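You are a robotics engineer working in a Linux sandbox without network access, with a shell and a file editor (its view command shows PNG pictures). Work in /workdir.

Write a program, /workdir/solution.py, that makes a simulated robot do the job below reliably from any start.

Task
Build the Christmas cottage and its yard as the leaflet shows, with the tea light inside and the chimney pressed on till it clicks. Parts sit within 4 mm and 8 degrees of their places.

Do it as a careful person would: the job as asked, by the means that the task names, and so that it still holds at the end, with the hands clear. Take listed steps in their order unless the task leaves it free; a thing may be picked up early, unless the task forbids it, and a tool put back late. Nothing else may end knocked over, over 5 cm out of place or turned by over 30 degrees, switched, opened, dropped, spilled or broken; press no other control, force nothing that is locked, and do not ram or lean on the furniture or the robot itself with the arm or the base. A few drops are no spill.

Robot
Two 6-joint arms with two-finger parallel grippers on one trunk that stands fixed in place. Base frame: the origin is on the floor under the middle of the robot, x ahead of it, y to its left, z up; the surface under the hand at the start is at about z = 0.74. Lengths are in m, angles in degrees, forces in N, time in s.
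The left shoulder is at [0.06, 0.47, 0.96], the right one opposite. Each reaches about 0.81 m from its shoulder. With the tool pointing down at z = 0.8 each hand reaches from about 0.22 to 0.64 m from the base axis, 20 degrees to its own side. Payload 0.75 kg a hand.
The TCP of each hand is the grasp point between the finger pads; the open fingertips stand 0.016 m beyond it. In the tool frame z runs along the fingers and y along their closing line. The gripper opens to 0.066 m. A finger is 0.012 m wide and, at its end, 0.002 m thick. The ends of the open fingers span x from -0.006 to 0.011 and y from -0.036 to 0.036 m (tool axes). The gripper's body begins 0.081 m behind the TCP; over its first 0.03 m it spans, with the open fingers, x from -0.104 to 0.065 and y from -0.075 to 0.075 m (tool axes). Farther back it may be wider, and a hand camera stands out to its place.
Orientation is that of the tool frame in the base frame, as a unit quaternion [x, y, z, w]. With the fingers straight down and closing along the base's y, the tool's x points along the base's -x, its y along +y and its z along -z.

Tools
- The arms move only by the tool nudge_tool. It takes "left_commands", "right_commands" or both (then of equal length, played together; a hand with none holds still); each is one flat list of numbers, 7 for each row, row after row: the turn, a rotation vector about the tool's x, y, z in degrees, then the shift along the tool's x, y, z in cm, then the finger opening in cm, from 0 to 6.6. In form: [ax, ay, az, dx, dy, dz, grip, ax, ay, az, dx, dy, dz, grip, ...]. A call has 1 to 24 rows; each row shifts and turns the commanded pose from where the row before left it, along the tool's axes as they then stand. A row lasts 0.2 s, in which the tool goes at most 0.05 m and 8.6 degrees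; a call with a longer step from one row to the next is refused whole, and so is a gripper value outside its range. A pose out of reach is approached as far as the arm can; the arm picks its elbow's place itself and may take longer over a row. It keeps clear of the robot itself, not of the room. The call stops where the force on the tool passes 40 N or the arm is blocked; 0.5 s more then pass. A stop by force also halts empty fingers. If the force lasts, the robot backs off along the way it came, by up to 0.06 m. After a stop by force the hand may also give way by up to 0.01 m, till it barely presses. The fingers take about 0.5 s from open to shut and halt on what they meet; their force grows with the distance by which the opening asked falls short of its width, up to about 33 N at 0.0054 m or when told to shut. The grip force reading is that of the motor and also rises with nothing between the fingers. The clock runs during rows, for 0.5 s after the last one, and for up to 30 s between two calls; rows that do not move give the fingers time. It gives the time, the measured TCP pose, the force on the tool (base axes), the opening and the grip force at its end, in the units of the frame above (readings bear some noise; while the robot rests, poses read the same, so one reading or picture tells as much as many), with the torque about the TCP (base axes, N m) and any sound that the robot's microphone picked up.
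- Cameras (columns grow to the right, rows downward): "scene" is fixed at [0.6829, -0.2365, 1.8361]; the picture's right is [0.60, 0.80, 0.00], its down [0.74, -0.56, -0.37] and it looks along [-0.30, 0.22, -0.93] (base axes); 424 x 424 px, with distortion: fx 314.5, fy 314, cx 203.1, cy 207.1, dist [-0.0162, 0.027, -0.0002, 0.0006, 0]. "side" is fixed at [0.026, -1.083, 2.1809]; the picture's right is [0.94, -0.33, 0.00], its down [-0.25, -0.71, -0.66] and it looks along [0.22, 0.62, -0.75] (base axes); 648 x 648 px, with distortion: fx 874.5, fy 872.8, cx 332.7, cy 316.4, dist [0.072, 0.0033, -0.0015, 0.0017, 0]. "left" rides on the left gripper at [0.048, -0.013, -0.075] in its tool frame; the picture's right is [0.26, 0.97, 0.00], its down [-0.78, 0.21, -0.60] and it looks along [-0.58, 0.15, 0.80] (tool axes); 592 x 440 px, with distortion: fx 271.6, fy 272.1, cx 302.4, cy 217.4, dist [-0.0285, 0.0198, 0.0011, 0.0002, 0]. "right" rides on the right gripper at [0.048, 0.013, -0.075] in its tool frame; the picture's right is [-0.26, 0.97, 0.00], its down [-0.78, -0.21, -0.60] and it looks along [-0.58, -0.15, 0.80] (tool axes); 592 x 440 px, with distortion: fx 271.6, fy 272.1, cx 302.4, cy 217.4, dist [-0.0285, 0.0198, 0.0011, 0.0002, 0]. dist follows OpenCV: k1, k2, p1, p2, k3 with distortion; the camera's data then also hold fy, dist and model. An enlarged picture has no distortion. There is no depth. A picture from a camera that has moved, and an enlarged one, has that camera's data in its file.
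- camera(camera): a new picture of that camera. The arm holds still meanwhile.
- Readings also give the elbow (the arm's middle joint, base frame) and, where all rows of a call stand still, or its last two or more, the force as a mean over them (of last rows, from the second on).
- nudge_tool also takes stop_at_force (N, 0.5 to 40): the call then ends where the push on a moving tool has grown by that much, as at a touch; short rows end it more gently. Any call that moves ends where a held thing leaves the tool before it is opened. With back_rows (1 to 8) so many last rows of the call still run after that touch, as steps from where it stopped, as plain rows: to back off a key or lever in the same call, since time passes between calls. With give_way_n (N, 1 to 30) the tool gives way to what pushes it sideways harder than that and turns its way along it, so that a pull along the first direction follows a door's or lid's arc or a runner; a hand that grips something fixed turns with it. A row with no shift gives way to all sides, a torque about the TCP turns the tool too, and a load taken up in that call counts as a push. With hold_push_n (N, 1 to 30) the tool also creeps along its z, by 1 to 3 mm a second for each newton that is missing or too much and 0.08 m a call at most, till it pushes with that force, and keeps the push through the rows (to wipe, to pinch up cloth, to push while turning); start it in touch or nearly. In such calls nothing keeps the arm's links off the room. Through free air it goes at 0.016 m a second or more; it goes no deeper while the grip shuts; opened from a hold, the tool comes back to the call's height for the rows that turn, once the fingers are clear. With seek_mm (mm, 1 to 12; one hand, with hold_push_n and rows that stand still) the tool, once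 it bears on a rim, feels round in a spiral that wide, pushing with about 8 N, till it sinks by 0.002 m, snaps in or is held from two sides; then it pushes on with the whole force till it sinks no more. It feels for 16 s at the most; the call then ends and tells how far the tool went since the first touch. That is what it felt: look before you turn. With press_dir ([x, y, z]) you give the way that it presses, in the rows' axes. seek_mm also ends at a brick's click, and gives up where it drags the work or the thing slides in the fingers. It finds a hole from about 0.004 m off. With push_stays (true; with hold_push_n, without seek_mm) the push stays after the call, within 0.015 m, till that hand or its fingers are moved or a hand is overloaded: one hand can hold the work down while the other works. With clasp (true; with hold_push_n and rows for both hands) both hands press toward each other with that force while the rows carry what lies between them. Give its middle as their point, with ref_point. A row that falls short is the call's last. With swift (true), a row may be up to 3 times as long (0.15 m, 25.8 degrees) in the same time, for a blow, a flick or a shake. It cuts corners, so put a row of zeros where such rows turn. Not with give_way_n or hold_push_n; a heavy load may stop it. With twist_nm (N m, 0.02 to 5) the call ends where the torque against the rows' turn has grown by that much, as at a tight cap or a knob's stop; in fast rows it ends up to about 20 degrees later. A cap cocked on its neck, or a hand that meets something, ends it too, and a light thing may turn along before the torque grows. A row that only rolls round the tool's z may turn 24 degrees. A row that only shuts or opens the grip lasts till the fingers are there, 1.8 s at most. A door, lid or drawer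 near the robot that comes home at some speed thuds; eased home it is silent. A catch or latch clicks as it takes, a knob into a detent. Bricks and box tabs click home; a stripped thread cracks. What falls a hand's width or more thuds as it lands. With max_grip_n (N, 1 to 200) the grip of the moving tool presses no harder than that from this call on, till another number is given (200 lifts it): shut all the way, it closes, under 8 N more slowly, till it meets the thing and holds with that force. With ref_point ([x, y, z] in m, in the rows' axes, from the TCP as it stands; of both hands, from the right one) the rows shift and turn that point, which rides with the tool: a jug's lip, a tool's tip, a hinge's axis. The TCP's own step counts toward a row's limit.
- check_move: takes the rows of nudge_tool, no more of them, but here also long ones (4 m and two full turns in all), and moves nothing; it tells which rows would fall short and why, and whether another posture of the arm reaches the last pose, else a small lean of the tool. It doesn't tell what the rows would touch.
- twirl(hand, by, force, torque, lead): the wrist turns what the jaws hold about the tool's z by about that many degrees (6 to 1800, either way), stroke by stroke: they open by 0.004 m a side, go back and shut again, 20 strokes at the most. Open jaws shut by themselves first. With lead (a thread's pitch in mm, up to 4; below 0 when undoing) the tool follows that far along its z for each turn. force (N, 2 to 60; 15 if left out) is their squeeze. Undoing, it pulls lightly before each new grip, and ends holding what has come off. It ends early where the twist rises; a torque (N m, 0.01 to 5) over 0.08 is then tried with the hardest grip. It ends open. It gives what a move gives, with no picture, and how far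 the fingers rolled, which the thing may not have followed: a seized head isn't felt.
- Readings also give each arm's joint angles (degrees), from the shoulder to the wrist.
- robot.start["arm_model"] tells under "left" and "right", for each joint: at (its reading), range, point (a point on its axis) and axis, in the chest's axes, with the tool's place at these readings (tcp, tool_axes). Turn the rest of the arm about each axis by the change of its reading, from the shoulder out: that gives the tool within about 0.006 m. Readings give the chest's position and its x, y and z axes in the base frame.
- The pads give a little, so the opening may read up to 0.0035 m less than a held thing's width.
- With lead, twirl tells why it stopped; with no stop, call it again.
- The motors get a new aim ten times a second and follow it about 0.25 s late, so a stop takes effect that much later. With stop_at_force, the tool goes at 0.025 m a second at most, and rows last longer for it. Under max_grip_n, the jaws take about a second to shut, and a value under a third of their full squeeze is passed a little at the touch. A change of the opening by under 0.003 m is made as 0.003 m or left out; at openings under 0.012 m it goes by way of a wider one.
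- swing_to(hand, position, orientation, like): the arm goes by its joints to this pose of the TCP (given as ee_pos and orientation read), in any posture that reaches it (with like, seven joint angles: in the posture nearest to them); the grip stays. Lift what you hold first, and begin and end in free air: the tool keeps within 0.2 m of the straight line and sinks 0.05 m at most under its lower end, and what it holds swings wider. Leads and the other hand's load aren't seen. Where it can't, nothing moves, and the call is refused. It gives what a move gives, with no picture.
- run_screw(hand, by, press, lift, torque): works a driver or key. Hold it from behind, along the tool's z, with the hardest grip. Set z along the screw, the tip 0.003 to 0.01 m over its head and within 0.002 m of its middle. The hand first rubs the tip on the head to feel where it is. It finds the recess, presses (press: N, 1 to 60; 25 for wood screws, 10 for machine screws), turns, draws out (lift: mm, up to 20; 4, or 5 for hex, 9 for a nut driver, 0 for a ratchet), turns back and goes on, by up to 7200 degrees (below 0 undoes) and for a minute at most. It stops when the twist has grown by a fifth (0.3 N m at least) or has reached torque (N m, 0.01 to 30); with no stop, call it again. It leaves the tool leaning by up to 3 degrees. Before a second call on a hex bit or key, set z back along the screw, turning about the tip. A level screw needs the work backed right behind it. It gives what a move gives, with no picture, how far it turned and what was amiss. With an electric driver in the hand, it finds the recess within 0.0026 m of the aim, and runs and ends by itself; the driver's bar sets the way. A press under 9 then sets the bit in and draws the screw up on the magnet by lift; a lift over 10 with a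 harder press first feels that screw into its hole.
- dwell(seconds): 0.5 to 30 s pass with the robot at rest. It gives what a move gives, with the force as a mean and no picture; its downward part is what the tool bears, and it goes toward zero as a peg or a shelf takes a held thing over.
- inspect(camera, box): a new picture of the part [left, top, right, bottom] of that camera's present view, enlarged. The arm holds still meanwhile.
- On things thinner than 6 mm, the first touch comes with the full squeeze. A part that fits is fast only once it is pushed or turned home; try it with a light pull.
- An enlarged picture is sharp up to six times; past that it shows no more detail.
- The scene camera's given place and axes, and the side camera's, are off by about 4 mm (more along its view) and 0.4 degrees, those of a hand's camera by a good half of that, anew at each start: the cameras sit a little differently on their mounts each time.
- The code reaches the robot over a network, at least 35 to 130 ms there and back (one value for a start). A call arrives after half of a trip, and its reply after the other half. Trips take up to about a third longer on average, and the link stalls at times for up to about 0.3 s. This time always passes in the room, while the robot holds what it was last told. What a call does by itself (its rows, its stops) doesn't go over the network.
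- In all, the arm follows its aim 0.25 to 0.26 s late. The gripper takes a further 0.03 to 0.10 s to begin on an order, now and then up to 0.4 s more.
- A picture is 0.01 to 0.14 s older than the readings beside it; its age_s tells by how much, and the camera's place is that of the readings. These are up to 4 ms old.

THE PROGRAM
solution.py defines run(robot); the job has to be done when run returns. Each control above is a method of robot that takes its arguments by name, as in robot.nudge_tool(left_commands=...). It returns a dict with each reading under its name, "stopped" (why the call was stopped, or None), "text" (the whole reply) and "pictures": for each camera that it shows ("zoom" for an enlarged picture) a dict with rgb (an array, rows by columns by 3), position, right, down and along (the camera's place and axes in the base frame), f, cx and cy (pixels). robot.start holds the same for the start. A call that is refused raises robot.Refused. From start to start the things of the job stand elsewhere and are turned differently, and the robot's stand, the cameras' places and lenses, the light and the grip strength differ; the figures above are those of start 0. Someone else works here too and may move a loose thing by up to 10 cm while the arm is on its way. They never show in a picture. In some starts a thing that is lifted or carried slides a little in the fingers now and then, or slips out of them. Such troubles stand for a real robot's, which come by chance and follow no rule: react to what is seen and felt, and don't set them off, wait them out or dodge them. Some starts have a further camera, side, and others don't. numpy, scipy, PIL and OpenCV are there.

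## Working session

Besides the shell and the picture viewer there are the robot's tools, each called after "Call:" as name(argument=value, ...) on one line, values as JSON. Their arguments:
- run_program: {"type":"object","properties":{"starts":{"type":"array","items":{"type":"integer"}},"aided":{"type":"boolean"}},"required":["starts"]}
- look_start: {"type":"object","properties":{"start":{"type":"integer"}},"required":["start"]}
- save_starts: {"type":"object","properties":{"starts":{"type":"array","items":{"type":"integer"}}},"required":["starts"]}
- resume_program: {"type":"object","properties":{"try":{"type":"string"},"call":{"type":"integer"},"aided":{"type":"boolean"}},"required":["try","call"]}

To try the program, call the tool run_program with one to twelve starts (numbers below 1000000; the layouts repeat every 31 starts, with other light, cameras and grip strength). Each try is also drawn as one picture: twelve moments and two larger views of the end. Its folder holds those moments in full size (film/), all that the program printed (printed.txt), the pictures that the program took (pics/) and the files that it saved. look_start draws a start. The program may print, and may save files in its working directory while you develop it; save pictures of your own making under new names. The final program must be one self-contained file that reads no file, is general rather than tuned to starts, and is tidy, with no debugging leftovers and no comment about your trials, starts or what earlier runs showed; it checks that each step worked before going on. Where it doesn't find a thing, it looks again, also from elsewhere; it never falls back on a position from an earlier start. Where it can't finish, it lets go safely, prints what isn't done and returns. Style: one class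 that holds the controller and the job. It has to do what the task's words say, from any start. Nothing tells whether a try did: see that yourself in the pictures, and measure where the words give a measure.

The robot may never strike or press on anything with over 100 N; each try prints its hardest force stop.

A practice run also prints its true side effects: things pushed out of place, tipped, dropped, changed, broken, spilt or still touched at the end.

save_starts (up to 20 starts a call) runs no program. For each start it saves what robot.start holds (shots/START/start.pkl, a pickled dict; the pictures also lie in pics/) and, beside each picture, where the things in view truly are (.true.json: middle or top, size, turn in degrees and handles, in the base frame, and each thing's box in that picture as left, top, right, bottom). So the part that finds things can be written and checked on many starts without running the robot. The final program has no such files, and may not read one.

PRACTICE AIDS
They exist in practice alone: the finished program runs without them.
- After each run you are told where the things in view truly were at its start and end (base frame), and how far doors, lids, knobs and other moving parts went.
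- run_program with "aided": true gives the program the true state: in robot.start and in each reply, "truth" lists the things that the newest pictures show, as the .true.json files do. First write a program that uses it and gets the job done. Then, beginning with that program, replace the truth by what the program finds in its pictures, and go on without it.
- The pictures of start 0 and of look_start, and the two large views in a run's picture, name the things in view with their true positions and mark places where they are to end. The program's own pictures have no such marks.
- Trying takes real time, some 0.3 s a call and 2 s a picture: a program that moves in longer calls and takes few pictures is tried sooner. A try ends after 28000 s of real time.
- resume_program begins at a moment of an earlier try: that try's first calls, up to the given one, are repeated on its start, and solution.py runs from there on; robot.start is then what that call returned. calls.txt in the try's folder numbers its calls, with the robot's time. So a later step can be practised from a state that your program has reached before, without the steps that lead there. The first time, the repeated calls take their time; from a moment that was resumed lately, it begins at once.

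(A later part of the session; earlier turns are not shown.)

```bash
cd /workdir && cat src/g_handle.py
```

```text
    # ------------------------------------------------------------ handling a part

    def confirm(self, arms, focus, close=None):
        """Looks, and gives up the step if a thing of the focus is not where it should be."""
        for name in self.look(arms, focus, close):
            if not self.things[name].holder:
                self.things[name].sure = False
            raise Trouble(f"the {name} is not where it was expected")

    def close_on(self, arm, item, grip):
        """Shuts the fingers on a part, which they centre between them."""
        middle = pose(None, PADS)
        off = twist_between(middle, inverse(arm.tool) @ item.pose @ grip.pose @ middle) * [1, 0, 1, 0, 1, 0]
        self.set_grip(arm, 0, max_grip_n=grip.squeeze)
        self.log("closed", item.name, arm.opening * 1e3, grip.width * 1e3, off * U)
        if not max(grip.width - 0.009, 0.0012) < arm.opening < grip.width + 0.006:
            item.faults.append(grip.rank)
            self.set_grip(arm, grip.opening)
            return False
        if item.holder:
            item.holder.load = None
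        item.hold, item.holder, item.grip, item.parent = twisted(middle, off) @ inverse(grip.pose @ middle), arm, grip, None
        arm.load, item.done = item, False
        self.refresh()
        self.rebind(item, self.slopes(None, 0 * Z), spread_of(0.2, 0.5))
        self.unsettle(item, 1.2)
        return True

    def reach_for(self, item, link, back=Z):
        """Takes the open fingers round a part, from above or from another direction."""
        arm, within = link.arm, link.grip.pose
        arm.grip, item.pose = link.opening, link.frame
        try:
            self.travel(arm, shifted(item.pose @ within, 0.045 * back), room=[item.pose @ within])
        except Trouble:
            item.faults.append(link.grip.rank)
            raise
        self.confirm([arm], [item.parent, item] if item.parent else [item], skin_of(item))
        self.move(arm, shifted(item.pose @ within, 0.016 * back), pace=0.015)
        self.move(arm, shifted(item.pose @ within, 0.006 * back), pace=0.01)
        self.move(arm, item.pose @ within, pace=0.006)
        self.settle(arm, item.pose @ within, 1.8 * MM, 2)

    def take(self, item, link, back=Z):
        """Grips a part and lifts it."""
        arm, parent = link.arm, item.parent
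        self.reach_for(item, link, back)
        if parent:
            self.unsettle(parent, 2)
        if not self.close_on(arm, item, altered(link.grip, opening=link.opening)):
            item.sure = False
            raise Trouble(f"the fingers missed the {item.name}")
        self.move(arm, shifted(arm.tool, 0.02 * Z), pace=0.008, rest=0, free=False)
        housed = parent is self.things["base"]
        self.move(arm, shifted(arm.tool, max(0.025, housed * PARTS[item.kind].entry) * Z), pace=0.015, rest=2)

    def scoop(self, item):
        """Takes a fallen wall by an edge under which a finger has room; it comes straight between the fingers as they rise."""
        body, up, obstacles = item.shape.solids[0], Y * np.sign(item.pose[2, 1]), self.others()
        opening, best = 0.03, Record(cost=np.inf)

        def edge_grip(point, inward, side, lean, offset):
            rotation = turn(np.cross(up, inward) * lean * DEG) @ np.c_[np.cross(side * up, inward), side * up, inward]
            return pose(rotation, point - rotation @ [PADS[0], -side * offset, 0.007])

        for plane in body.planes[np.abs(body.planes[:, 1]) < 0.5]:
            ends = body.corners[(body.corners @ plane[:3] + plane[3] > -0.1 * MM) & (body.corners @ up < 0)]
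            for share, side, lean, arm in product((0.2, 0.35, 0.5, 0.65, 0.8), (1, -1), range(0, 56, 5), self.arms.values()):
                edge = ([share, 1 - share] @ ends, -plane[:3], side)
                tool = item.pose @ edge_grip(*edge, lean, opening / 2 - 0.003)
                cost = sum(self.strain(arm, stage) for stage in (tool, backed(tool, 0.045), shifted(tool, 0.09 * Z)))
                cost += (lean / 25) ** 2 + 2 * abs(share - 0.5) - plane[2]
                stages = (arm_things(arm.hand, backed(tool, back), opening) for back in (0, 0.02, 0.045))
                if cost < best.cost and all(gap(pieces[:2], obstacles, MM) >= MM and gap(pieces[2:], obstacles, 0.008) >= 0.008
                                            for pieces in stages):
                    best = Record(cost=cost, arm=arm, frame=item.pose, opening=opening, straight=edge_grip(*edge, 0, 0.002),
                                  grip=Record(pose=inverse(item.pose) @ tool, width=0.01, rank=-1, squeeze=FULL_SQUEEZE))
        if best.cost == np.inf:
            raise Trouble(f"no finger gets under the {item.name}")
        self.log("SCOOP", best.arm.hand, best.cost, best.straight[:3, 3] * 1e3, (item.pose @ best.grip.pose)[:3, 2], item.pose[:3, 1])
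        self.take(item, best, -(item.pose @ best.grip.pose)[:3, 2])
        item.hold, item.grip = inverse(best.straight), altered(PARTS[item.kind].grips[0], rank=-1)
        self.move(best.arm, shifted(best.arm.tool, 0.045 * Z), pace=0.015, rest=2)
        self.unsettle(item, 3)
        self.look([best.arm], [item], skin_of(item))

    def hand_over(self, item, meeting):
        """Passes the held part to the other hand."""
        giver, taker, opening = item.holder, self.partner(item.holder), item.grip.opening
        item.hold = meeting.hold
        self.travel(giver, meeting.frame @ inverse(item.hold))
        taker.grip = meeting.grip.opening
        self.travel(taker, backed(item.pose @ meeting.grip.pose, 0.06), alone=True)
        self.unsettle(item, 2)
        self.confirm([giver, taker], [item], skin_of(item))
        self.move(taker, backed(item.pose @ meeting.grip.pose, 0.025), pace=0.015)
        self.look([taker], [item])
        self.move(taker, backed(item.pose @ meeting.grip.pose, 0.008), pace=0.01)
        self.move(taker, item.pose @ meeting.grip.pose, pace=0.006)
        self.settle(taker, item.pose @ meeting.grip.pose, 1.5 * MM, 3)
        passed = self.close_on(taker, item, meeting.grip)
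        if passed:
            self.set_grip(giver, opening)
        leaving = giver if passed else taker
        self.move(leaving, backed(leaving.tool, 0.06), pace=0.015, rest=2)
        if not passed:
            raise Trouble(f"the other hand missed the {item.name}")
        self.confirm([giver, taker], [item], skin_of(item))

    def fit_in(self, item, parent, link):
        """Sets the held part into its seat and lets it go. The other hand watches."""
        arm, helper, entry = item.holder, self.partner(item.holder), PARTS[item.kind].entry
        spot, base = inverse(parent.pose) @ link.frame, self.things["base"]
        bearers = [base, parent] if parent.name == "roof" else [parent]
        feet = item.shape.skin[item.shape.skin[:, 2] < item.shape.skin[:, 2].min() + MM]
        wide = np.ptp(feet[:, 0]) > 0.05 and item.kind not in FLAT_FOOTED

        def over(height, aside=0 * Z):
            return shifted(parent.pose @ spot, height * Z + aside) @ inverse(item.hold)

        def error():
            return twist_between(parent.pose @ spot, item.pose)

        def entered():
            heights = (carry(item.pose, feet) - carry(parent.pose @ spot, feet))[:, 2]
            return error()[2] < max(entry - 0.0035, 0.0025) and (item.kind in FLAT_FOOTED or heights.max() < entry - 0.002)

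        def look(close=False, size=0):
            mouth = carry(shifted(parent.pose @ spot, entry * Z), item.shape.skin[item.shape.skin[:, 2] < 0.02])
            for bearer in bearers:
                self.unsettle(bearer, min(size, 0.7))
            self.unsettle(item, size)
            self.confirm(watchers, bearers + [item], np.vstack([mouth, skin_of(item)]) if close else None)

        self.travel(arm, over(entry + 0.03), room=[over(0)])
        busy = [piece for height in (0, entry + 0.03) for piece in arm_things(arm.hand, over(height), link.opening)]
        views = self.viewpoints(helper, [moved(item, shifted(link.frame, height * Z)) for height in (entry, 0)],
                                link.frame[:3, 3] + (entry + feet[0, 2]) * Z, 0.2, over(0)[:3, 1], busy)
        watchers = [helper, arm] if self.watch_from(views, alone=True) else [arm]
        look(size=2)
        link = self.easiest(arm, item, [parent.pose @ spot], self.held_grip(item), entry + 0.01)
        if not link:
            raise Trouble(f"the {item.name} sits badly in the fingers")
        drift = 0 * Z
        for attempt in range(12):
            closing = unit(arm.tool[:3, 1] * [1, 1, 0])
            aside = np.sqrt(max(attempt - 2, 0)) * MM * (1.2 * np.cos(2.4 * attempt) * np.cross(Z, closing)
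                                                         + 0.7 * np.sin(2.4 * attempt) * closing)
            self.move(arm, over(entry + 0.013), pace=0.01, rest=2)
            if attempt % 4 == 0:
                look(close=True)
            for height in (0.008, 0.003):
                self.move(arm, over(entry + height, aside - drift), pace=0.005)
            self.log("hover", error() * U)
            self.move(arm, over(entry - 0.0015, aside - drift), pace=0.003, free=False)
            self.log("touch", error() * U)
            drift += 0.25 * (error()[:3] - aside) * [1, 1, 0]
            self.press(arm, arm.aim, 4, -0.5 * MM * Z)
            self.log("press", error() * U, 4)
            depth = (entry - error()[2]) / MM
            if (1.8 < depth < 4.5 if wide else depth > 1.2 and not entered()) and norm(error()[:2]) < 1.8 * MM + norm(aside):
                self.press(arm, arm.aim, 2.5, -2.5 * MM * Z)
                self.log("press", error() * U, 10)
            sunk = entered()
            if sunk and wide:
                look(size=1.5)
                self.log("level", error() * U)
            if entered() and self.lower(arm, over, error, look) or self.fast(item):
                break
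            self.move(arm, shifted(arm.tool, (entry + 0.02 - error()[2]) * Z), pace=0.008, rest=0, free=False)
            if sunk or attempt % 4 == 1:
                look(size=1)
        else:
            raise Trouble(f"the {item.name} doesn't go in")
        self.let_go(arm, link.opening, parent)
        for bearer in bearers:
            self.unsettle(bearer, 1)
        self.confirm(watchers, bearers + [item], skin_of(item))
        self.log("RESULT", item.name, error() * U)

    def lower(self, arm, over, error, look):
        """Lowers a part that has begun to go in; tells whether it got down to its seat."""
        kind = PARTS[arm.load.kind]
        jams, enough = 0, (0.0015, 0.004, 0.005) if kind.round else (0.0015, 0.002, kind.entry / 4)
        while jams < 3:
            height = error()[2] - 0.012 if error()[2] > 0.016 else -0.002 - 0.0015 * jams
            self.move(arm, over(height), pace=0.006, free=False)
            self.log("lower", height * 1e3, error() * U)
            if height < 0 or error()[2] > height + 0.004:
                look(size=0.7)
                self.log("lowered", error() * U)
                if error()[2] < enough[jams]:
                    return True
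                if norm(error()[3:]) > 5 * DEG and not kind.round:
                    break
                jams += 1
        return False

    def fast(self, item):
        """Whether this is the chimney, and it has clicked onto the roof."""
        return self.clicked and item is self.things["chimney"]

    def press_home(self, item, roof):
        """Presses the chimney down with the shut fingers, ever harder, till it is heard to click."""
        top, roof.done = item.shape.skin[:, 2].max(), False
        grips = [Record(pose=grip_pose(Z * (top + 0.006), 0, 0, tilt), width=0, opening=0.006) for tilt in (0, 15, -15, 30, -30, 45, -45)]
        links = [self.easiest(arm, item, ways_round(item.pose, 24), grip, 0.04) for arm in self.arms.values() for grip in grips]
        if not any(links):
            raise Trouble(f"the {item.name} can't be pressed")
        link = min(filter(None, links), key=lambda link: link.cost - 40 * (link.frame @ link.grip.pose)[2, 2] ** 2)
        arm, within = link.arm, inverse(item.pose) @ link.frame @ link.grip.pose
        arm.grip = 0.04
        self.travel(arm, shifted(item.pose @ within, 0.035 * Z), room=[item.pose @ within])
        self.confirm([arm], [self.things["base"], item], skin_of(item))
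        arm.grip = 0.004
        for height in (0.01, 0, -0.007):
            self.move(arm, shifted(item.pose @ within, height * Z), pace=0.006, free=height >= 0)
        start, shift = arm.aim, 0 * Z
        for force in (5, 10, 15, 20, 25, 29):
            shift += (item.pose @ within - arm.tool)[:3, 3] * [1, 1, 0]
            reply = self.press(arm, start, force, shift)
            self.log("home", force, (inverse(item.pose) @ arm.tool @ inverse(within))[:3, 3] * 1e3, reply[arm.hand + "_ft_force"])
            if self.clicked or reply["stopped"] or carry(arm.tool, 0.017 * Z)[2] < item.pose[2, 3] + top - 0.01:
                break
        self.press(arm, start, 0, 0 * Z)
        arm.grip = 0.04
        self.move(arm, shifted(item.pose @ within, 0.035 * Z), pace=0.012, rest=2, free=False)
        self.check_roof(arm)

    def check_roof(self, arm):
        """Looks where the base, the roof and the chimney are, after the hand has been at them."""
        focus = [self.things[name] for name in ("base", "roof", "chimney")]
        for item in focus:
            self.unsettle(item, 1.5)
        self.confirm([arm], focus, skin_of(focus[1]))
        self.log("HOME", difference("roof", focus[0].pose @ flat(0, 35, 62), focus[1].pose) * U, difference("chimney", focus[1].pose @ flat(0, 0, 60.5), focus[2].pose) * U)

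    def slide_roof(self, roof, base, spot):
        """Slides the roof back along its ridge, by the chimney that is fast on it."""
        chimney = self.things["chimney"]
        plan = self.plan_for(chimney, chimney.pose)
        if not plan:
            raise Trouble("the roof can't be set straight")
        arm = plan.start.arm
        self.reach_for(chimney, plan.start)
        shift = (base.pose @ spot - roof.pose)[:3, 3] * [1, 1, 0]
        off = (chimney.pose @ plan.start.grip.pose - arm.tool)[:3, 3] @ arm.tool[:3, 1]
        goal = shifted(arm.tool, shift + off * arm.tool[:3, 1] + MM * Z)
        self.set_grip(arm, 0, max_grip_n=10)
        self.move(arm, goal, pace=0.004)
        self.settle(arm, goal, 0.8 * MM, 3)
        self.log("SLIDE", shift * 1e3, twist_between(goal, arm.tool) * U)
        self.relocate(roof, shifted(roof.pose, shift), SEATED, base)
        self.set_grip(arm, plan.start.opening)
        self.move(arm, shifted(arm.tool, 0.045 * Z), pace=0.012, rest=2)
        self.check_roof(arm)

    def set_down(self, item, link):
        """Puts the held part down on level ground."""
        arm = item.holder
        self.travel(arm, shifted(link.frame, 0.04 * Z) @ inverse(item.hold), room=[link.frame @ inverse(item.hold)])
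        self.unsettle(item, 2)
        self.look([arm], [item], skin_of(item))
        for height in (0.012, -0.001):
            self.move(arm, shifted(link.frame, height * Z) @ inverse(item.hold), pace=0.006, free=height > 0)
        self.let_go(arm, link.opening)
        self.confirm([arm], [item], skin_of(item))

    def release(self, arm):
        """Lowers the held part where it is, till it or the hand is about to touch something, and lets it go."""
        tool = arm.tool
        while gap(self.bulk(arm, tool), self.obstacles(arm), 0.003) >= 0.003 and self.strain(arm, tool) < np.inf:
            tool = shifted(tool, -0.003 * Z)
        self.move(arm, tool, pace=0.01)
        self.let_go(arm, arm.load.grip.opening)

    def let_go(self, arm, opening, parent=None):
        """Opens the fingers and draws them up, clear of the part."""
        item = self.unload(arm, spread_of(1.5, 2), parent)
        self.set_grip(arm, opening)
        rise = skin_of(item)[:, 2].max() - carry(arm.tool, PADS)[2] + 0.025
        self.move(arm, shifted(arm.tool, min(rise, 0.04) * Z), pace=0.012, rest=2)
```

```bash
cd /workdir && cat src/c_vision.py
```

```text
# ---------------------------------------------------------------- seeing

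def view_of(picture):
    """A picture with its camera's data. The pose's axes are right, down and along."""
    left, _, right = np.linalg.svd(np.array([picture["right"], picture["down"], picture["along"]]).T)
    return Record(rgb=np.asarray(picture["rgb"], np.float32), pose=pose(left @ right, picture["position"]),
                  focal=np.array([picture["f"], picture.get("fy", picture["f"])]),
                  centre=np.array([picture["cx"], picture["cy"]]), dist=np.array(picture["dist"]) if "dist" in picture else None,
                  size=np.array(np.shape(picture["rgb"])[1::-1]), hands=[])


def project(view, points):
    local = (points - view.pose[:3, 3]) @ view.pose[:3, :3]
    plane = local[..., :2] / np.maximum(local[..., 2:], 1e-4)
    if view.dist is not None:
        k1, k2, p1, p2, k3 = view.dist
        x, y = plane[..., 0], plane[..., 1]
        r = np.minimum(x * x + y * y, 2.5)
        gain = 1 + r * (k1 + r * (k2 + r * k3))
        plane = np.stack([x * gain + 2 * p1 * x * y + p2 * (r + 2 * x * x),
                          y * gain + 2 * p2 * x * y + p1 * (r + 2 * y * y)], -1)
    return plane * view.focal + view.centre


def in_view(view, pixels, border=2):
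    return np.all((pixels >= border) & (pixels <= view.size - 1 - border), -1)


def colours_at(image, pixels):
    """Interpolated colours at an array of pixels with at least two leading dimensions."""
    rows = np.ascontiguousarray(np.clip(pixels, -9, 9999).reshape(len(pixels), -1, 2), np.float32)
    return cv2.remap(image, rows, None, cv2.INTER_LINEAR,
                     borderMode=cv2.BORDER_REPLICATE).reshape(pixels.shape[:-1] + image.shape[2:])


def cast(things, eye, rays):
    """How far each ray goes, and the material that it meets (-1 for none)."""
    depth, material = np.full(len(rays), np.inf), np.full(len(rays), -1)
    for item in things:
        toward = carry(item.pose, item.shape.middle) - eye
        passing = np.flatnonzero(toward @ toward - (rays @ toward) ** 2 < (item.shape.radius + 0.003) ** 2)
        if not len(passing):
            continue
        origin, local = carry(inverse(item.pose), eye), rays[passing] @ item.pose[:3, :3]
        toward = item.shape.middles - origin
        near = (toward ** 2).sum(1)[:, None] - (toward @ local.T) ** 2 < item.shape.radii[:, None] ** 2
        for index in np.flatnonzero(near.any(1)):
            body, chosen = item.shape.solids[index], passing[near[index]]
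            slope = body.planes[:, :3] @ local[near[index]].T
            reach = -(body.planes[:, :3] @ origin + body.planes[:, 3])[:, None] / np.where(np.abs(slope) < 1e-9, 1e-9, slope)
            enter = np.where(slope < 0, reach, -np.inf).max(0)
            leave = np.where(slope >= 0, reach, np.inf).min(0)
            hit = (enter < leave) & (enter > 0) & (enter < depth[chosen])
            depth[chosen[hit]], material[chosen[hit]] = enter[hit], body.material
    return depth, material


def outline(view, things, targets, spacing=4.0):
    """Points on the targets' visible edges, with the colours to be expected on their two sides."""
    eye, found = view.pose[:3, 3], []
    for index, item in enumerate(targets):
        model = item.shape
        sight = carry(inverse(item.pose), eye) - model.points
        front = [(face * sight).sum(1) > 0 for face in model.faces]
        seen = model.length * norm(np.cross(model.along, unit(sight))) * view.focal[0] / norm(sight)
        keep = (front[0] != front[1]) & (model.lot * spacing < seen)
        found.append(np.c_[carry(item.pose, model.points[keep]), model.along[keep] @ item.pose[:3, :3].T,
                           model.material[keep], np.full(keep.sum(), index)])
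    found = np.vstack(found)
    found = found[in_view(view, project(view, found[:, :3]), 4) & ((found[:, :3] - eye) @ view.pose[:3, 2] > 0.02)]
    points, own = found[:, :3], found[:, 6].astype(int)
    distance, rays = norm(points - eye), unit(points - eye)
    across = unit(np.cross(rays, found[:, 3:6]))
    step = 1.2 / view.focal[0] * across
    depth, material = cast(things + view.hands, eye, unit(np.vstack([rays - step, rays + step, rays - 3 * step, rays + 3 * step, rays])))
    depth, material = depth.reshape(5, -1), material.reshape(5, -1)
    expected, unknown = PALETTE[material[:2]], material[:2] <= 0
    sampled = unknown | (np.sort(material[:2].T)[:, None] == ALIKE).all(2).any(1)
    if sampled.any():
        expected[sampled] = colours_at(view.rgb, project(view, eye + rays + [-6 * step, 6 * step]))[sampled]
    contrast = np.log(expected[1] + 20) - np.log(expected[0] + 20)
    below = project(view, points - 0.01 * Z)
    side, top = colours_at(view.rgb, np.array([below, 2 * project(view, points) - below])).sum(2) if len(points) else (0, 0)
    keep = ((material[:2] == own).any(0) & ((material[:4] > 0) | (depth[:4] > distance + 5 * MM)).all(0)
            & (norm(contrast) > 0.12 + 0.3 * unknown.any(0)) & (depth[4] > distance - 1.5 * MM)
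            & ~(np.isin(material[:2], SHADED).any(0) & (side > 0.87 * top)))
    points = points - np.outer(own == MATERIAL["hole"], Z * 1.2 * MM)
    pixel = np.maximum(distance / view.focal[0], np.isin(own, BRISTLY) * MM)
    return Record(points=points[keep], across=across[keep], pixel=pixel[keep], contrast=contrast[keep],
                  step=(expected[1] - expected[0])[keep], owner=found[keep, 7].astype(int))


def edge_slopes(edges, targets, directions):
    """How far the targets' twists take each edge point along a direction of its own."""
    origins = np.array([item.pose[:3, 3] for item in targets])[edges.owner]
    slopes = np.zeros((len(origins), len(targets), 6))
    slopes[np.arange(len(origins)), edges.owner] = np.c_[directions, np.cross(edges.points - origins, directions)]
    return slopes.reshape(len(origins), 6 * len(targets))


def hue_of(colours):
    return colours - colours.mean(-1, keepdims=True)


def agreement(steps, contrast, strictness):
    """The part of each step of colour that goes the way of the contrast, less a share of the rest."""
    agreeing = (steps * unit(contrast)).sum(-1)
    return agreeing - strictness * np.sqrt(np.maximum((steps ** 2).sum(-1) - agreeing ** 2, 0))


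def find_edges(view, edges, reach):
    """For each edge point: how many pixels across it the picture's edge lies, and how sure that is.

    An edge counts if it has the expected contrast, or else, as the light may undo that, the expected change of hue.
    """
    pixels = project(view, edges.points)
    stride = project(view, edges.points + edges.across * edges.pixel[:, None]) - pixels
    sideways = stride[:, ::-1] * [1, -1]
    offsets = np.arange(-np.ceil(reach) - 4, np.ceil(reach) + 4.1, 0.5)
    grid = (pixels[:, None, None] + offsets[:, None, None] * stride[:, None, None]
            + np.array([-1.2, 0, 1.2])[:, None] * sideways[:, None, None])
    profile = colours_at(view.rgb, grid).mean(2)
    slope = 2 * ndimage.gaussian_filter1d(profile, 1.8, axis=1, order=1, mode="nearest")
    relative = slope / (ndimage.gaussian_filter1d(profile, 3, axis=1, mode="nearest") + 20)
    contrast = edges.contrast[:, None]
    hue = hue_of(contrast)
    strength = np.clip([agreement(relative, contrast, 0.4) / (0.14 * norm(contrast)),
                        (agreement(hue_of(relative), hue, 0.4) - 0.004) / (0.14 * norm(hue) + 0.01) * (norm(hue) > 0.05)], 0, 1)
    rise = np.array([(slope * unit(edges.step)[:, None]).sum(2), norm(slope + hue_of(slope))])
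    peak = (rise >= np.roll(rise, 1, 2)) & (rise > np.roll(rise, -1, 2)) & (np.abs(offsets) <= reach)
    share = np.clip(rise / np.maximum((rise * peak).max(2, keepdims=True), 1e-6), 0, 1)
    strength[1] *= 0.7
    merit = peak * strength * np.sqrt(share) * np.exp(-(offsets / reach) ** 2)
    way, rows = merit.max(2).argmax(0), np.arange(len(pixels))
    best = np.clip(merit[way, rows].argmax(1), 1, len(offsets) - 2)
    low, top, high = (rise[way, rows, best + shift] for shift in (-1, 0, 1))
    offset = offsets[best] + 0.25 * np.clip((high - low) / np.maximum(2 * top - low - high, 1e-6), -1, 1)
    return offset, strength[way, rows, best] ** 2 * (merit[way, rows, best] > 0.1) * in_view(view, pixels, 3)


def align(views, others, targets, spread, start, reaches):
    """Twists the targets, within their joint covariance, till their edges lie on the pictures' edges.

    Gives the twists, their new covariance, and for each target how many edge points were to be seen and found.
    """
    stiffness, change = linalg.block_diag(np.linalg.inv(spread), 1 / 0.3 ** 2), np.r_[start, 0]
    for reach in reaches:
        placed = [moved(item, twisted(item.pose, twist)) for item, twist in zip(targets, change[:-1].reshape(-1, 6))]
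        rows = [np.zeros((0, len(change) + 3))]
        for view in views:
            edges = outline(view, others + placed, placed)
            if len(edges.points):
                slopes = edge_slopes(edges, placed, edges.across / edges.pixel[:, None])
                offset, sure = find_edges(view, edges, reach)
                rows.append(np.c_[slopes, np.sign(edges.step.sum(1)), offset + slopes @ change[:-1], sure, edges.owner])
        rows = np.vstack(rows)
        slopes, (offset, sure, owner) = rows[:, :-3], rows[:, -3:].T
        for width in np.geomspace(reach, max(reach / 4, 1.0), 5):
            weight = sure / (1 + ((offset - slopes @ change) / width) ** 2) ** 2 / (1.5 * width) ** 2
            system = slopes.T @ (slopes * weight[:, None]) + stiffness
            change = np.linalg.solve(system, slopes.T @ (weight * offset))
    hits = (sure > 0.1) & (np.abs(offset - slopes @ change) < 1.6)
    seen, found = (np.bincount(owner.astype(int), weights, len(targets)) for weights in (None, hits))
    return Record(change=change[:-1], spread=np.linalg.inv(system)[:-1, :-1], seen=seen, found=found)


def search(view, others, targets, spread, trials=3000):
    """The targets' twists, within their joint covariance, at which their edges agree best with the picture."""
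    edges = outline(view, others + targets, targets)
    if len(edges.points) < 6:
        return np.zeros(len(spread))
    edges = Record(**{name: values[::len(edges.points) // 250 + 1] for name, values in vars(edges).items()})
    root = np.linalg.cholesky(spread)
    slopes = edge_slopes(edges, targets, edges.across / edges.pixel[:, None]) @ root
    power, axes = np.linalg.eigh(slopes.T @ slopes / len(slopes))
    sizes = np.sqrt(np.maximum(power[-6:], 1e-9))
    axes, pixels = root @ axes[:, -6:] / sizes, project(view, edges.points)
    rates = np.stack([project(view, edges.points + MM * axis) - pixels for axis in np.eye(3)], -1) / MM
    drift = np.stack([edge_slopes(edges, targets, rates[:, row]) @ axes for row in (0, 1)], 1)
    stride = np.einsum("nij,nj->ni", rates, edges.across * edges.pixel[:, None])
    spans, best, step = 3 * sizes, np.zeros((1, 6)), np.inf
    while step > 2 and spans.max() > 3:
        step = 2.0
        while np.prod(2 * (spans // step) + 1) * len(best) > trials:
            step *= 1.1
        tries = (best[:, None] + lattice(*zip(np.eye(6) * step, (spans // step).astype(int)))).reshape(-1, 6)
        image = np.log(cv2.GaussianBlur(view.rgb, (0, 0), 0.7 * step) + 20)
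        places = pixels + (drift @ tries.T).transpose(2, 0, 1)
        rise = colours_at(image, places + 1.2 * step * stride) - colours_at(image, places - 1.2 * step * stride)
        scores = np.clip(agreement(rise, edges.contrast, 0.7) / (0.6 * norm(edges.contrast)), 0, 1).mean(1)
        best = tries[np.argsort(-scores * np.exp(-norm(tries / sizes) ** 2 / 80))[:4]]
        spans = np.minimum(spans, 0.7 * step)
    return axes @ best[0]


def lattice(*steps):
    """All sums of whole multiples of some twists, each given as (twist, greatest multiple)."""
    counts = np.meshgrid(*[np.arange(-count, count + 1) for _, count in steps])
    return sum(count.reshape(-1, 1) * np.asarray(twist) for count, (twist, _) in zip(counts, steps))


def spread_of(shift, angle):
    """A covariance, from millimetres and degrees (each one number or one for each axis)."""
    return np.diag(np.r_[np.ones(3) * shift * MM, np.ones(3) * angle * DEG] ** 2)



# ---------------------------------------------------------------- finding things by their colours

HUE_AXES = np.array([[0.333, 0.333, 0.333], [0.707, 0, -0.707], [-0.408, 0.816, -0.408]], np.float32)
BEARINGS = unit(Rotation.create_group("I").apply([0.3, 0.15, 1]))


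def evidence(view, things, step=2):
    """For each material: how much better it explains each pixel than the known things do, from -1 to 1.

    White may look grey in the shade. Pine has about the boards' colour; on them it shows by being lighter and warmer than what is round it.
    """
    pixels = np.stack(np.meshgrid(*[np.arange(0.0, size, step) for size in view.size]), -1)
    lens = np.array([[view.focal[0], 0, view.centre[0]], [0, view.focal[1], view.centre[1]], [0, 0, 1]])
    plane = cv2.undistortPoints(pixels.reshape(-1, 1, 2), lens, view.dist)[:, 0]
    depth, material = (values.reshape(pixels.shape[:2]) for values in
                       cast(things + view.hands, view.pose[:3, 3], unit(np.c_[plane, np.ones(len(plane))]) @ view.pose[:3, :3].T))
    colour, palette = np.log(cv2.GaussianBlur(view.rgb, (0, 0), 0.8)[::step, ::step] + 20), np.log(PALETTE + 20, dtype=np.float32)
    sample = next((material == index for index in GROUNDS if np.mean(material == index) > 0.1), material >= -1)
    tints = (colour - palette[material])[sample]
    green = tints @ HUE_AXES[2]                               # the unknown things on the table are all less green than it
    colour, palette = (colour - np.median(tints[green >= np.percentile(green, 75)], axis=0)) @ HUE_AXES.T, palette @ HUE_AXES.T
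    light, warmth, verdure = (colour[..., axis, None] - palette[:, axis] for axis in range(3))
    tinge = (warmth ** 2 + verdure ** 2) / (0.025 + 0.15 * norm(palette[:, 1:])) ** 2
    own_light, own_tinge = (np.take_along_axis(values, np.maximum(material, 0)[..., None], -1)[..., 0] for values in (light, tinge))
    plain = (material > 0) * np.exp(-own_tinge / 2 - (own_light / 0.4) ** 2)
    shade = ndimage.gaussian_filter(plain * own_light, 15) / (ndimage.gaussian_filter(plain, 15) + 0.02)
    cost = np.log1p(((light - shade[..., None]) / 0.22) ** 2 + tinge)
    known = np.full(depth.shape, 2.2)
    for index in np.unique(material[material > 0]):
        known = np.where(ndimage.maximum_filter(material == index, 5), np.minimum(known, cost[..., index]), known)
    gain = np.clip(known[..., None] - cost, -1, 1)
    gain[..., WHITES] = np.maximum(gain[..., WHITES], np.minimum(gain[..., [MATERIAL["snow side"]]], 0))
    gain[cost[..., MATERIAL["hand"]] < known] *= 0.2
    wooden = ndimage.minimum_filter(material == MATERIAL["board"], 5) & (own_tinge < 9)
    if wooden.any():
        glow, blur = colour @ [10, 20, 0], 5 * MM * view.focal[0] / np.median(depth[wooden]) / step
        glow -= ndimage.gaussian_filter(wooden * glow, blur) / (ndimage.gaussian_filter(wooden * 1.0, blur) + 1e-6)
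        gain[wooden, MATERIAL["pine"]] = np.clip(glow[wooden] - 0.1, -1, 1)
    return Record(view=view, step=step, gain=gain.astype(np.float16), cost=cost[..., :MATERIAL["table"] + 1].copy(),
                  depth=np.where(ndimage.maximum_filter(material == 0, 7) | (material < 0), 0, depth))


def cells(proof, points):
    """Where points lie in the evidence, and whether they are in plain view there."""
    pixels = project(proof.view, points)
    column, row = np.moveaxis((np.clip(pixels, 0, proof.view.size - 2) / proof.step + 0.5).astype(int), -1, 0)
    return row, column, in_view(proof.view, pixels) & (norm(points - proof.view.pose[:3, 3]) < proof.depth[row, column] + 0.01)


def surface_of(members, most=400):
    """Samples of some things' surface about its middle, in the first one's frame, and from which bearings they show."""
    members = [moved(member, inverse(members[0].pose) @ member.pose) for member in members]
    rows = np.vstack([np.c_[carry(member.pose, rows[:, :3]), rows[:, 3:6] @ member.pose[:3, :3].T, rows[:, 6]]
                      for member in members for rows in [member.shape.patches]])
    marks = np.cumsum(norm(rows[:, 3:6]) ** 0.5)
    chosen, counts = np.unique(np.searchsorted(marks, np.linspace(0, marks[-1], most)), return_counts=True)
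    points, areas = rows[chosen, :3], rows[chosen, 3:6] * (counts / norm(rows[chosen, 3:6]) ** 0.5 * marks[-1] / most)[:, None]
    bare = [(cast(members, eye, unit(points - eye))[0] > norm(points - eye) - 2 * MM) | (areas @ eye < 0) for eye in 2 * BEARINGS]
    middle = np.average(points, 0, norm(areas))
    return Record(middle=middle, points=points - middle, areas=areas, material=rows[chosen, 6].astype(int), bare=np.array(bare))


def fitness(proofs, surface, turns, places, every=1, least=-1):
    """For each pose of a surface: the area that speaks for it less that which speaks against, and all that shows."""
    points = surface.points[::every] @ turns.transpose(0, 2, 1) + places[:, None]
    scores, areas = 0, 0
    for proof in proofs:
        toward = np.einsum("nij,ni->nj", turns, unit(proof.view.pose[:3, 3] - places))
        row, column, plain = cells(proof, points)
        area = np.maximum(toward @ surface.areas[::every].T, 0) * (plain & surface.bare[(toward @ BEARINGS.T).argmax(1), ::every])
        scores = scores + (area * np.maximum(proof.gain[row, column, surface.material[::every]], least)).sum(1)
        areas = areas + area.sum(1)
    return scores, areas


def ground(supports, points):
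    """The height of the table or the board under each point."""
    height = np.zeros(points.shape[:-1])
    for item in supports:
        top, local = item.shape.solids[0], carry(inverse(item.pose), points)[..., :2]
        over = np.all((local > top.low[:2]) & (local < top.high[:2]), -1)
        height = np.maximum(height, over * (item.pose[2, 3] + top.high[2]))
    return height


def likely_poses(proofs, members, supports, region, stances, least):
    """The most likely poses of a thing that rests somewhere in a region, best first, each with its score."""
    random, model, surface = np.random.default_rng(0), members[0].shape, surface_of(members)
    skin = model.skin[np.r_[np.unique((model.skin @ BEARINGS.T).argmax(0)), 0:len(model.skin):len(model.skin) // 30]]
    skin, pace = skin - surface.middle, max(model.radius / 6, 6 * MM)

    def rated(turns, spots, sinks, every=1):
        spots = np.c_[spots, np.zeros(len(spots))]
        points = skin @ turns.transpose(0, 2, 1) + spots[:, None]
        floor = ground(supports, spots)
        spots[:, 2] = (ground(supports, points) - points[..., 2]).max(1) - sinks
        scores, areas = fitness(proofs, surface, turns, spots, every, least)
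        perched = np.where(turns[:, 2, 2] > 0.9999, 0.012, spots[:, 2] - floor)
        return spots, scores - 5 * perched * np.abs(scores), scores / (areas + 1e-9)

    grid = np.stack(np.meshgrid(*[np.arange(low, high, pace) for low, high in region], [0], indexing="ij"), -1).squeeze(2)
    grid[..., 2] = ground(supports, grid) + min(-skin[:, 2].min(), 0.025)
    rough = np.max([fitness(proofs, surface, np.tile(turn(axis * 90 * DEG), (grid.size // 3, 1, 1)), grid.reshape(-1, 3), 8, 0)[0]
                    for axis in (0 * Z, X, Y)], 0)
    rough = ndimage.gaussian_filter(rough.reshape(grid.shape[:2]), 1).ravel()
    found, grid, faint = [], grid.reshape(-1, 3)[:, :2], 0.3 * rough.max()
    for _ in range(10):
        if rough.max() <= faint:
            break
        peak = grid[rough.argmax()]
        rough[norm(grid - peak) < 2.6 * pace] = 0
        turns, sinks = (np.repeat(values, 8, 0) for values in stances)
        spots = peak + random.normal(size=(len(turns), 2)) * pace
        scores = rated(turns, spots, sinks, 4)[1].reshape(-1, 8)
        ranking = np.argsort(-scores.max(1))
        best = np.union1d(ranking[:8], ranking[stances[0][ranking, 2, 2] > 0.9999][:2])
        best, rows = 8 * best + scores[best].argmax(1), 24 * np.arange(len(best))
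        for scale in np.geomspace(1.2, 0.12, 9):
            turns, spots, sinks = (np.repeat(values[best], 24, 0) for values in (turns, spots, sinks))
            noise = random.normal(size=(len(turns), 5)) * scale * (np.arange(len(turns)) % 24 > 0)[:, None]
            noise[:, 2:4] *= turns[:, 2:, 2] < 0.9999
            turns, spots = Rotation.from_rotvec(noise[:, 2:] * 12 * DEG).as_matrix() @ turns, spots + noise[:, :2] * pace
            places, scores, shares = rated(turns, spots, sinks, 2 if scale > 0.4 else 1)
            best = rows + scores.reshape(-1, 24).argmax(1)
        found += [Record(pose=pose(turns[row], places[row] - turns[row] @ surface.middle), score=scores[row], share=shares[row])
                  for row in best]
    return sorted(found, key=lambda option: -option.score)
```

```bash
cd /workdir && cat dev/devkit.py dev/exp19.py dev/lr dev/sm | cut -c1-200; grep -n -i "pink\|TROUBLE" runs/032_start50/log.txt | cut -c1-200 | head -50
```

```text
import pickle,time,os,traceback
np.set_printoptions(precision=2,suppress=True,linewidth=200)
U=np.array([1e3]*3+[1/DEG]*3)
def draw(view,things,targets=None,scale=1,spacing=3):
    im=cv2.resize(np.clip(view.rgb[...,::-1],0,255).astype(np.uint8),None,fx=scale,fy=scale,interpolation=cv2.INTER_CUBIC)
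    e=outline(view,things,targets or things,spacing)
    if not len(e.points): return im
    off,sure=find_edges(view,e,2.5)
    for p,o,s in zip(project(view,e.points),off,sure):
        c=(0,255,0) if s>0.1 and abs(o)<1.6 else (255,0,255)
        q=np.round((p+0.5)*scale-0.5).astype(int); im[max(q[1],0):q[1]+1+(scale>1),max(q[0],0):q[0]+1+(scale>1)]=c
    return im
CAP=1450
class Counted:
    def __init__(s,robot): s.r=robot; s.start=robot.start; s.Refused=robot.Refused; s.n=0; s.truth={}; s.t=0; s.last=robot.start
    def __getattr__(s,name):
        f=getattr(s.r,name)
        def call(**k):
            s.n+=1
            if s.n>CAP: raise RuntimeError('call cap')
            r=f(**k); s.t=r.get('time_s',s.t); s.last=r; return r
        return call
class Dev(Builder):
    def __init__(s,robot):
        s.logf=open('log.txt','w'); s.moves=[]; s.k=0; s.t0=time.time(); s.keep=True
        if {'left','right'}<=set(robot.start.get('pictures') or ()): super().__init__(Counted(robot))
        else: s.robot=Counted(robot)
    def log(s,*a):
        print('[%d %.0fs]'%(s.robot.n,s.robot.t),*[('%.2f'%x if isinstance(x,float) else x) for x in a],file=s.logf,flush=True)
    def note(s,t): s.notes=getattr(s,'notes',[])+[t]
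    def send(s,arm,aims,rest=0,**o):
        before=(arm.aim.copy(),arm.joints.copy()); r=super().send(arm,aims,rest,**o)
        s.moves.append((arm.hand,before,aims,arm.aim.copy(),arm.joints.copy(),o,r['stopped'],s.robot.n))
        return r
    def seek(s,shots,item):
        before=item.pose; s.notes=[]; got=super().seek(shots,item)
        if s.notes:
            s.log('  seek#%d'%s.k,item.name,*s.notes,*(['->',difference(item.kind,before,item.pose)*U] if got else [])); s.notes=[]
            V=[s.aimed(h).views[-1] for h in shots]; cv2.imwrite('see/%03d.jpg'%s.k,np.hstack([draw(v,s.others(),[item])[:min(u.size[1] for u in V)] for v in V]),[1,90]); s.k+=1
        return got
    def build(s,name,*a):
        if getattr(s,'current','')!=name: s.current=name; s.log('=====',name,'%.0fs real'%(time.time()-s.t0))
        ok=super().build(name,*a)
        if ok: s.save(name)
        return ok
    def survey(s):
        super().survey(); s.save('survey')
    def draw_base(s):
        ok=super().draw_base(); s.save('drag'); return ok
    def review(s):
        s.current='review'; s.log('=====','review'); return super().review()
    def finish(s):
        s.save('finish'); s.log('GAVE UP' if s.left_of(STEPS) else 'ALL DONE',[x[0] for x in s.left_of(STEPS)]); super().finish()
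    def recover(s):
        s.save('trouble'); super().recover()
    def doubt(s):
        s.log('  doubt'); super().doubt()
    def read(s,r):
        extra=[l for l in r['text'].split('\n') if not l.startswith(('time_s','left_','right_','chest','head pan','left joints','right joints','stops so far'))]
        if s.robot.n and extra: s.log('  reply',extra,*([r['left_ft_force'],r['right_ft_force']] if r['stopped'] else []))
        return super().read(r)
    def hand_over(s,item,meeting):
        super().hand_over(item,meeting); s.log('passed',item.name)
    def fit(s,shot,targets,others=None):
        r=super().fit(shot,targets,others); s.lastfit=(r,targets); s.fits=getattr(s,'fits',[])[-5:]+[(r,targets)]; return r
    def correct(s,slopes,expected,change,left):
        s.lastfit=next(f for f in s.fits if f[0].slopes is slopes); super().correct(slopes,expected,change,left)
    def observe(s,shot,targets,others=None):
        got=super().observe(shot,targets,others); r,T=s.lastfit; d=r.change.reshape(-1,6)*U
        s.log('  see#%d'%s.k,shot.camera[0],'sur %.1f'%np.sqrt(r.change@np.linalg.solve(r.expected,r.change)),' '.join('%s%s:%d/%d(%.1f)'%('' if got.get(t.name,0)>=.55 else '~',t.name[:4]+t.name[-1]*t
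              ' '.join('!%s:%.2f'%(t.name,got[t.name]) for t in targets if not any(t is u for u in T) and t.name in got))
        if s.keep:
            s.aimed(shot); os.makedirs('see',exist_ok=True)
            cv2.imwrite('see/%03d.jpg'%s.k,np.hstack([draw(v,others+targets if others else s.others(),targets)[:min(u.size[1] for u in shot.views)] for v in shot.views]),[1,90])
            if len(shot.views)>1 and shot.arm:
                v=shot.views[-1]; s.dump('see/%03d.pkl'%s.k,Record(view=Record(**{**vars(v),'rgb':cv2.imencode('.jpg',v.rgb.astype(np.uint8),[1,96])[1]}),things={n:moved(t,t.pose) for n,t in s.things.
        s.k+=1
        return got
    def plan(s,item,*a,**k):
        t=time.process_time(); p=super().plan(item,*a,**k); tl=lambda g:'%d/r%d'%(np.degrees(np.arctan2(-g.pose[2,0],-g.pose[2,2])),g.rank)
        s.log('PLAN',item.name,'%.1fs'%(time.process_time()-t),*(('start',p.start.arm.hand,tl(p.start.grip),float(p.start.cost),'end',p.end.arm.hand,tl(p.end.grip),float(p.end.cost),'meet %s %.1f'%(tl
        return p
    def pinpoint(s,item):
        before=item.pose; shots=super().pinpoint(item); s.aimed(shots[-1]); os.makedirs('see',exist_ok=True)
        cv2.imwrite('see/pin%03d.jpg'%s.k,np.hstack([draw(h.views[-1],s.others(),[item])[:424] for h in shots]),[1,90])
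        s.log('PIN#%d'%s.k,item.name,item.sure,middle_of(item)*1e3,'tilt %.0f'%np.degrees(np.arccos(item.pose[2,2].clip(-1,1))),*getattr(s,'notes',[])); s.notes=[]
        s.k+=1
        if not item.sure: s.pin=(item.name,before,shots); s.save('pin'); del s.pin
        return shots
    def dump(s,path,obj):
        class P(pickle.Pickler):
            def persistent_id(p,o): return 'marks' if isinstance(o,np.ndarray) and o.ndim==2 and o.shape[1]==14 else next((k for k,v in SHAPES.items() if v is o),None) if isinstance(o,Record) and hasa
        with open(path,'wb') as f: P(f).dump(obj)
    def save(s,name):
        s.dump('cp_%s_%d.pkl'%(name.replace(' ',''),s.robot.n),(s.robot.n,{k:v for k,v in vars(s).items() if k not in('robot','logf','fits','lastfit')+('moves',)*(name!='end')}))
    def restore(s,path):
        class Up(pickle.Unpickler):
            def persistent_load(p,k): return SHAPES.get(k)
        n,d=Up(open(path,'rb')).load(); d.pop('t0'); vars(s).update(d); s.robot.n=n
def truths(reply):
    t=reply.get('truth') or []
    return t['things'] if isinstance(t,dict) else t
def run(robot):
    b=Dev(robot)
    try: body(b)
    except Exception: traceback.print_exc(file=b.logf); print('EXC')
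    b.save('end')
CAP=1900
def body(b): b.work()
#!/bin/bash
# usage: lr RUN START FROM TO [WIDTH]: log lines of these calls
grep -v "reply None .'head[^']*'.$" /workdir/runs/$(printf %03d $((10#$1)))_start$2/log.txt | awk -v a=$3 -v b=$4 '{n=substr($1,2)+0} n>=a && n<=b' | cut -c1-${5:-170}
#!/usr/bin/env python3
# usage: sm RUN [START..] : one line per step
import sys,glob,re
run='%03d'%int(sys.argv[1])
for d in sorted(glob.glob(f'/workdir/runs/{run}_start*'),key=lambda d:int(d.split('start')[1])):
    s=d.split('start')[1]
    if sys.argv[2:] and s not in sys.argv[2:]: continue
    out=[]; cur=['pre',0,0,[],0]
    def flush():
        n,taps,ho,tr,c=cur
        t=[]
        for x in tr:
            if t and t[-1][0]==x: t[-1][1]+=1
            else: t.append([x,1])
        out.append(n.replace(' ','')+':%d'%taps+'H'*ho+(' @%s['%c+'; '.join(x+('*%d'%k if k>1 else '') for x,k in t)+']' if t else ''))
    for l in open(d+'/log.txt'):
        m=re.match(r'\[(\d+) \d+s\] (.*)',l)
        if not m:
            if re.match(r'\S*(Error|Trouble|Refused)',l): cur[3].append('EXC '+l.strip()[:80])
            continue
        c,t=m.groups()
        if t.startswith('====='): flush(); cur=[re.sub(r' \d+s real','',t[6:]),0,0,[],c]
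        elif t.startswith('touch'): cur[1]+=1
        elif t.startswith('passed'): cur[2]+=1
        elif t.startswith('TROUBLE'): cur[3].append(t[8:].replace('the ','').replace(cur[0],'X').replace('is not where it was expected','?').replace('no grip takes X to its place','noplan'))
        elif t.startswith(('GAVE UP','NOT ','ASIDE')): cur[3].append(t[:7] if t[0]=='G' else t[:40])
        elif t.startswith('  reply'): cur[3].append('<'+re.sub(r"[\[\]']|None |sound: ",'',t[8:])[:40]+'>')
    flush(); print(s+':',' '.join(out))
27:[36 77s] PIN#22 pink tree True [ 708.1  -307.05  756.72] tilt 101 0.35/1000.00/0.73
458:[865 1419s] ===== pink tree 1645s real
459:[865 1419s] PLAN pink tree 5.2s start right 135/r3 0.22 end left 20/r0 1.11 meet 20/r0 0.6 = 7.0
460:[869 1436s]   see#271 r sur 1.1 pink:160/205(1.1) 
461:[873 1441s] closed pink tree 20.70 22.00 [ 0.32 -0.    0.6   0.   -0.06 -0.  ]
462:[875 1444s] PLAN pink tree 4.6s start right 134/r3 0.00 end left 20/r0 1.03 meet 20/r0 0.6 = 6.7
463:[883 1465s]   see#272 r sur 0.7 rack:105/107(0.4) pink:81/87(1.0) 
464:[883 1465s]   see#273 l sur 1.6 base:32/32(1.0) boar:211/211(1.2) pink:116/155(1.3) 
465:[883 1465s]   seek#274 pink tree 0.80>0.81
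466:[885 1468s]   see#275 l sur 0.8 base:23/23(0.2) boar:85/86(0.3) pink:55/80(0.4) 
467:[886 1468s]   seek#276 pink tree 0.80>0.80
468:[889 1474s] closed pink tree 35.70 33.00 [ 0.86  0.   -0.55 -0.   -0.03  0.  ]
469:[895 1477s]   see#277 r sur 0.8 rack:100/100(0.5) pink:135/147(0.8) 
470:[895 1477s]   see#278 l sur 1.6 base:43/43(0.2) boar:171/171(0.2) pink:151/237(0.6) 
471:[895 1477s]   seek#279 pink tree 0.74>0.83 -> [ 0.32 -0.78  0.82 -4.26 -0.28  2.07]
472:[895 1477s]   see#280 r sur 0.4 pink:137/148(0.5) 
474:[895 1477s]   see#281 l sur 1.0 pink:169/237(0.4) 
475:[895 1477s] passed pink tree
476:[895 1477s] PLAN pink tree 0.3s start left 18/r0 0.00 end left 18/r0 0.99  = 1.0
477:[900 1494s]   see#282 r sur 1.4 base:141/141(0.5) rack:38/38(1.0) pink:22/28(1.9) 
478:[900 1494s]   see#283 l sur 1.9 base:96/111(0.9) pink:85/111(1.3) 
479:[902 1494s]   seek#284 pink tree 0.82>0.84
480:[907 1499s]   see#285 r sur 2.8 base:226/231(0.3) rack:113/120(0.7) pink:113/133(0.7) 
481:[907 1499s]   see#286 l sur 1.9 base:227/239(0.1) boar:9/12(0.3) ~post1:17/37(0.2) pink:183/243(0.2) 
482:[907 1499s]   seek#287 pink tree 0.77>0.80
488:[915 1509s]   see#288 r sur 1.0 base:127/127(0.2) rack:13/13(0.1) pink:22/30(0.4) 
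489:[915 1509s]   see#289 l sur 1.3 base:103/119(0.4) roof:30/56(0.4) pink:74/109(0.2) 
490:[917 1509s]   seek#290 pink tree 0.80>0.82
492:[923 1515s]   see#291 r sur 1.8 base:213/215(0.1) rack:128/138(0.3) pink:130/169(0.2) 
493:[923 1515s]   see#292 l sur 1.9 base:219/238(0.4) boar:14/17(0.6) pink:144/204(0.6) 
494:[923 1515s] RESULT pink tree [-0.32  0.32 -0.32 -0.    0.95 -0.07]
538:[1040 1720s] TROUBLE the red tree can't be found
574:[1140 1899s]   see#369 l sur 0.5 base:108/108(0.3) rack:159/159(0.4) ~pink:7/17(0.3) 
577:[1147 1910s]   see#372 l sur 0.6 base:69/76(0.3) boar:36/36(0.5) rack:72/72(0.2) pink:11/21(0.3) 
579:[1147 1910s] TROUBLE the red tree can't be found
594:[1184 1980s]   see#387 l sur 1.2 base:104/105(0.5) boar:16/16(1.0) ~gabl2:5/14(0.4) pink:19/35(0.4) 
612:[1233 2054s]   see#405 l sur 0.4 base:111/111(0.4) rack:159/159(0.4) pink:10/19(0.4) 
618:[1249 2079s]   see#411 l sur 0.5 base:65/71(0.3) boar:38/38(0.5) rack:72/72(0.2) pink:10/21(0.3) 
620:[1249 2079s] TROUBLE the red tree can't be found
658:[1345 2234s] TROUBLE the red tree can't be found
699:[1449 2407s] TROUBLE the red tree can't be found
701:[1451 2414s]   see#488 l sur 0.7 base:124/124(0.3) rack:54/54(0.3) pink:12/22(0.4) 
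735:[1544 2564s]   see#522 l sur 0.3 base:108/108(0.2) rack:158/158(0.4) pink:8/17(0.2) 
743:[1560 2591s] TROUBLE the red tree can't be found
745:[1562 2600s]   see#530 r sur 0.7 base:99/99(0.7) rack:16/17(0.9) pink:7/13(0.8) 
749:[1576 2616s]   see#534 l sur 0.3 base:108/108(0.3) rack:159/159(0.4) pink:9/17(0.3) 
764:[1604 2671s] TROUBLE the red tree is not where it was expected
770:[1620 2694s]   see#551 l sur 0.4 base:104/104(0.7) rack:158/158(0.6) pink:7/16(0.6) 
808:[1719 2872s] TROUBLE the red tree can't be found
849:[1828 3067s] TROUBLE the red tree can't be found
```

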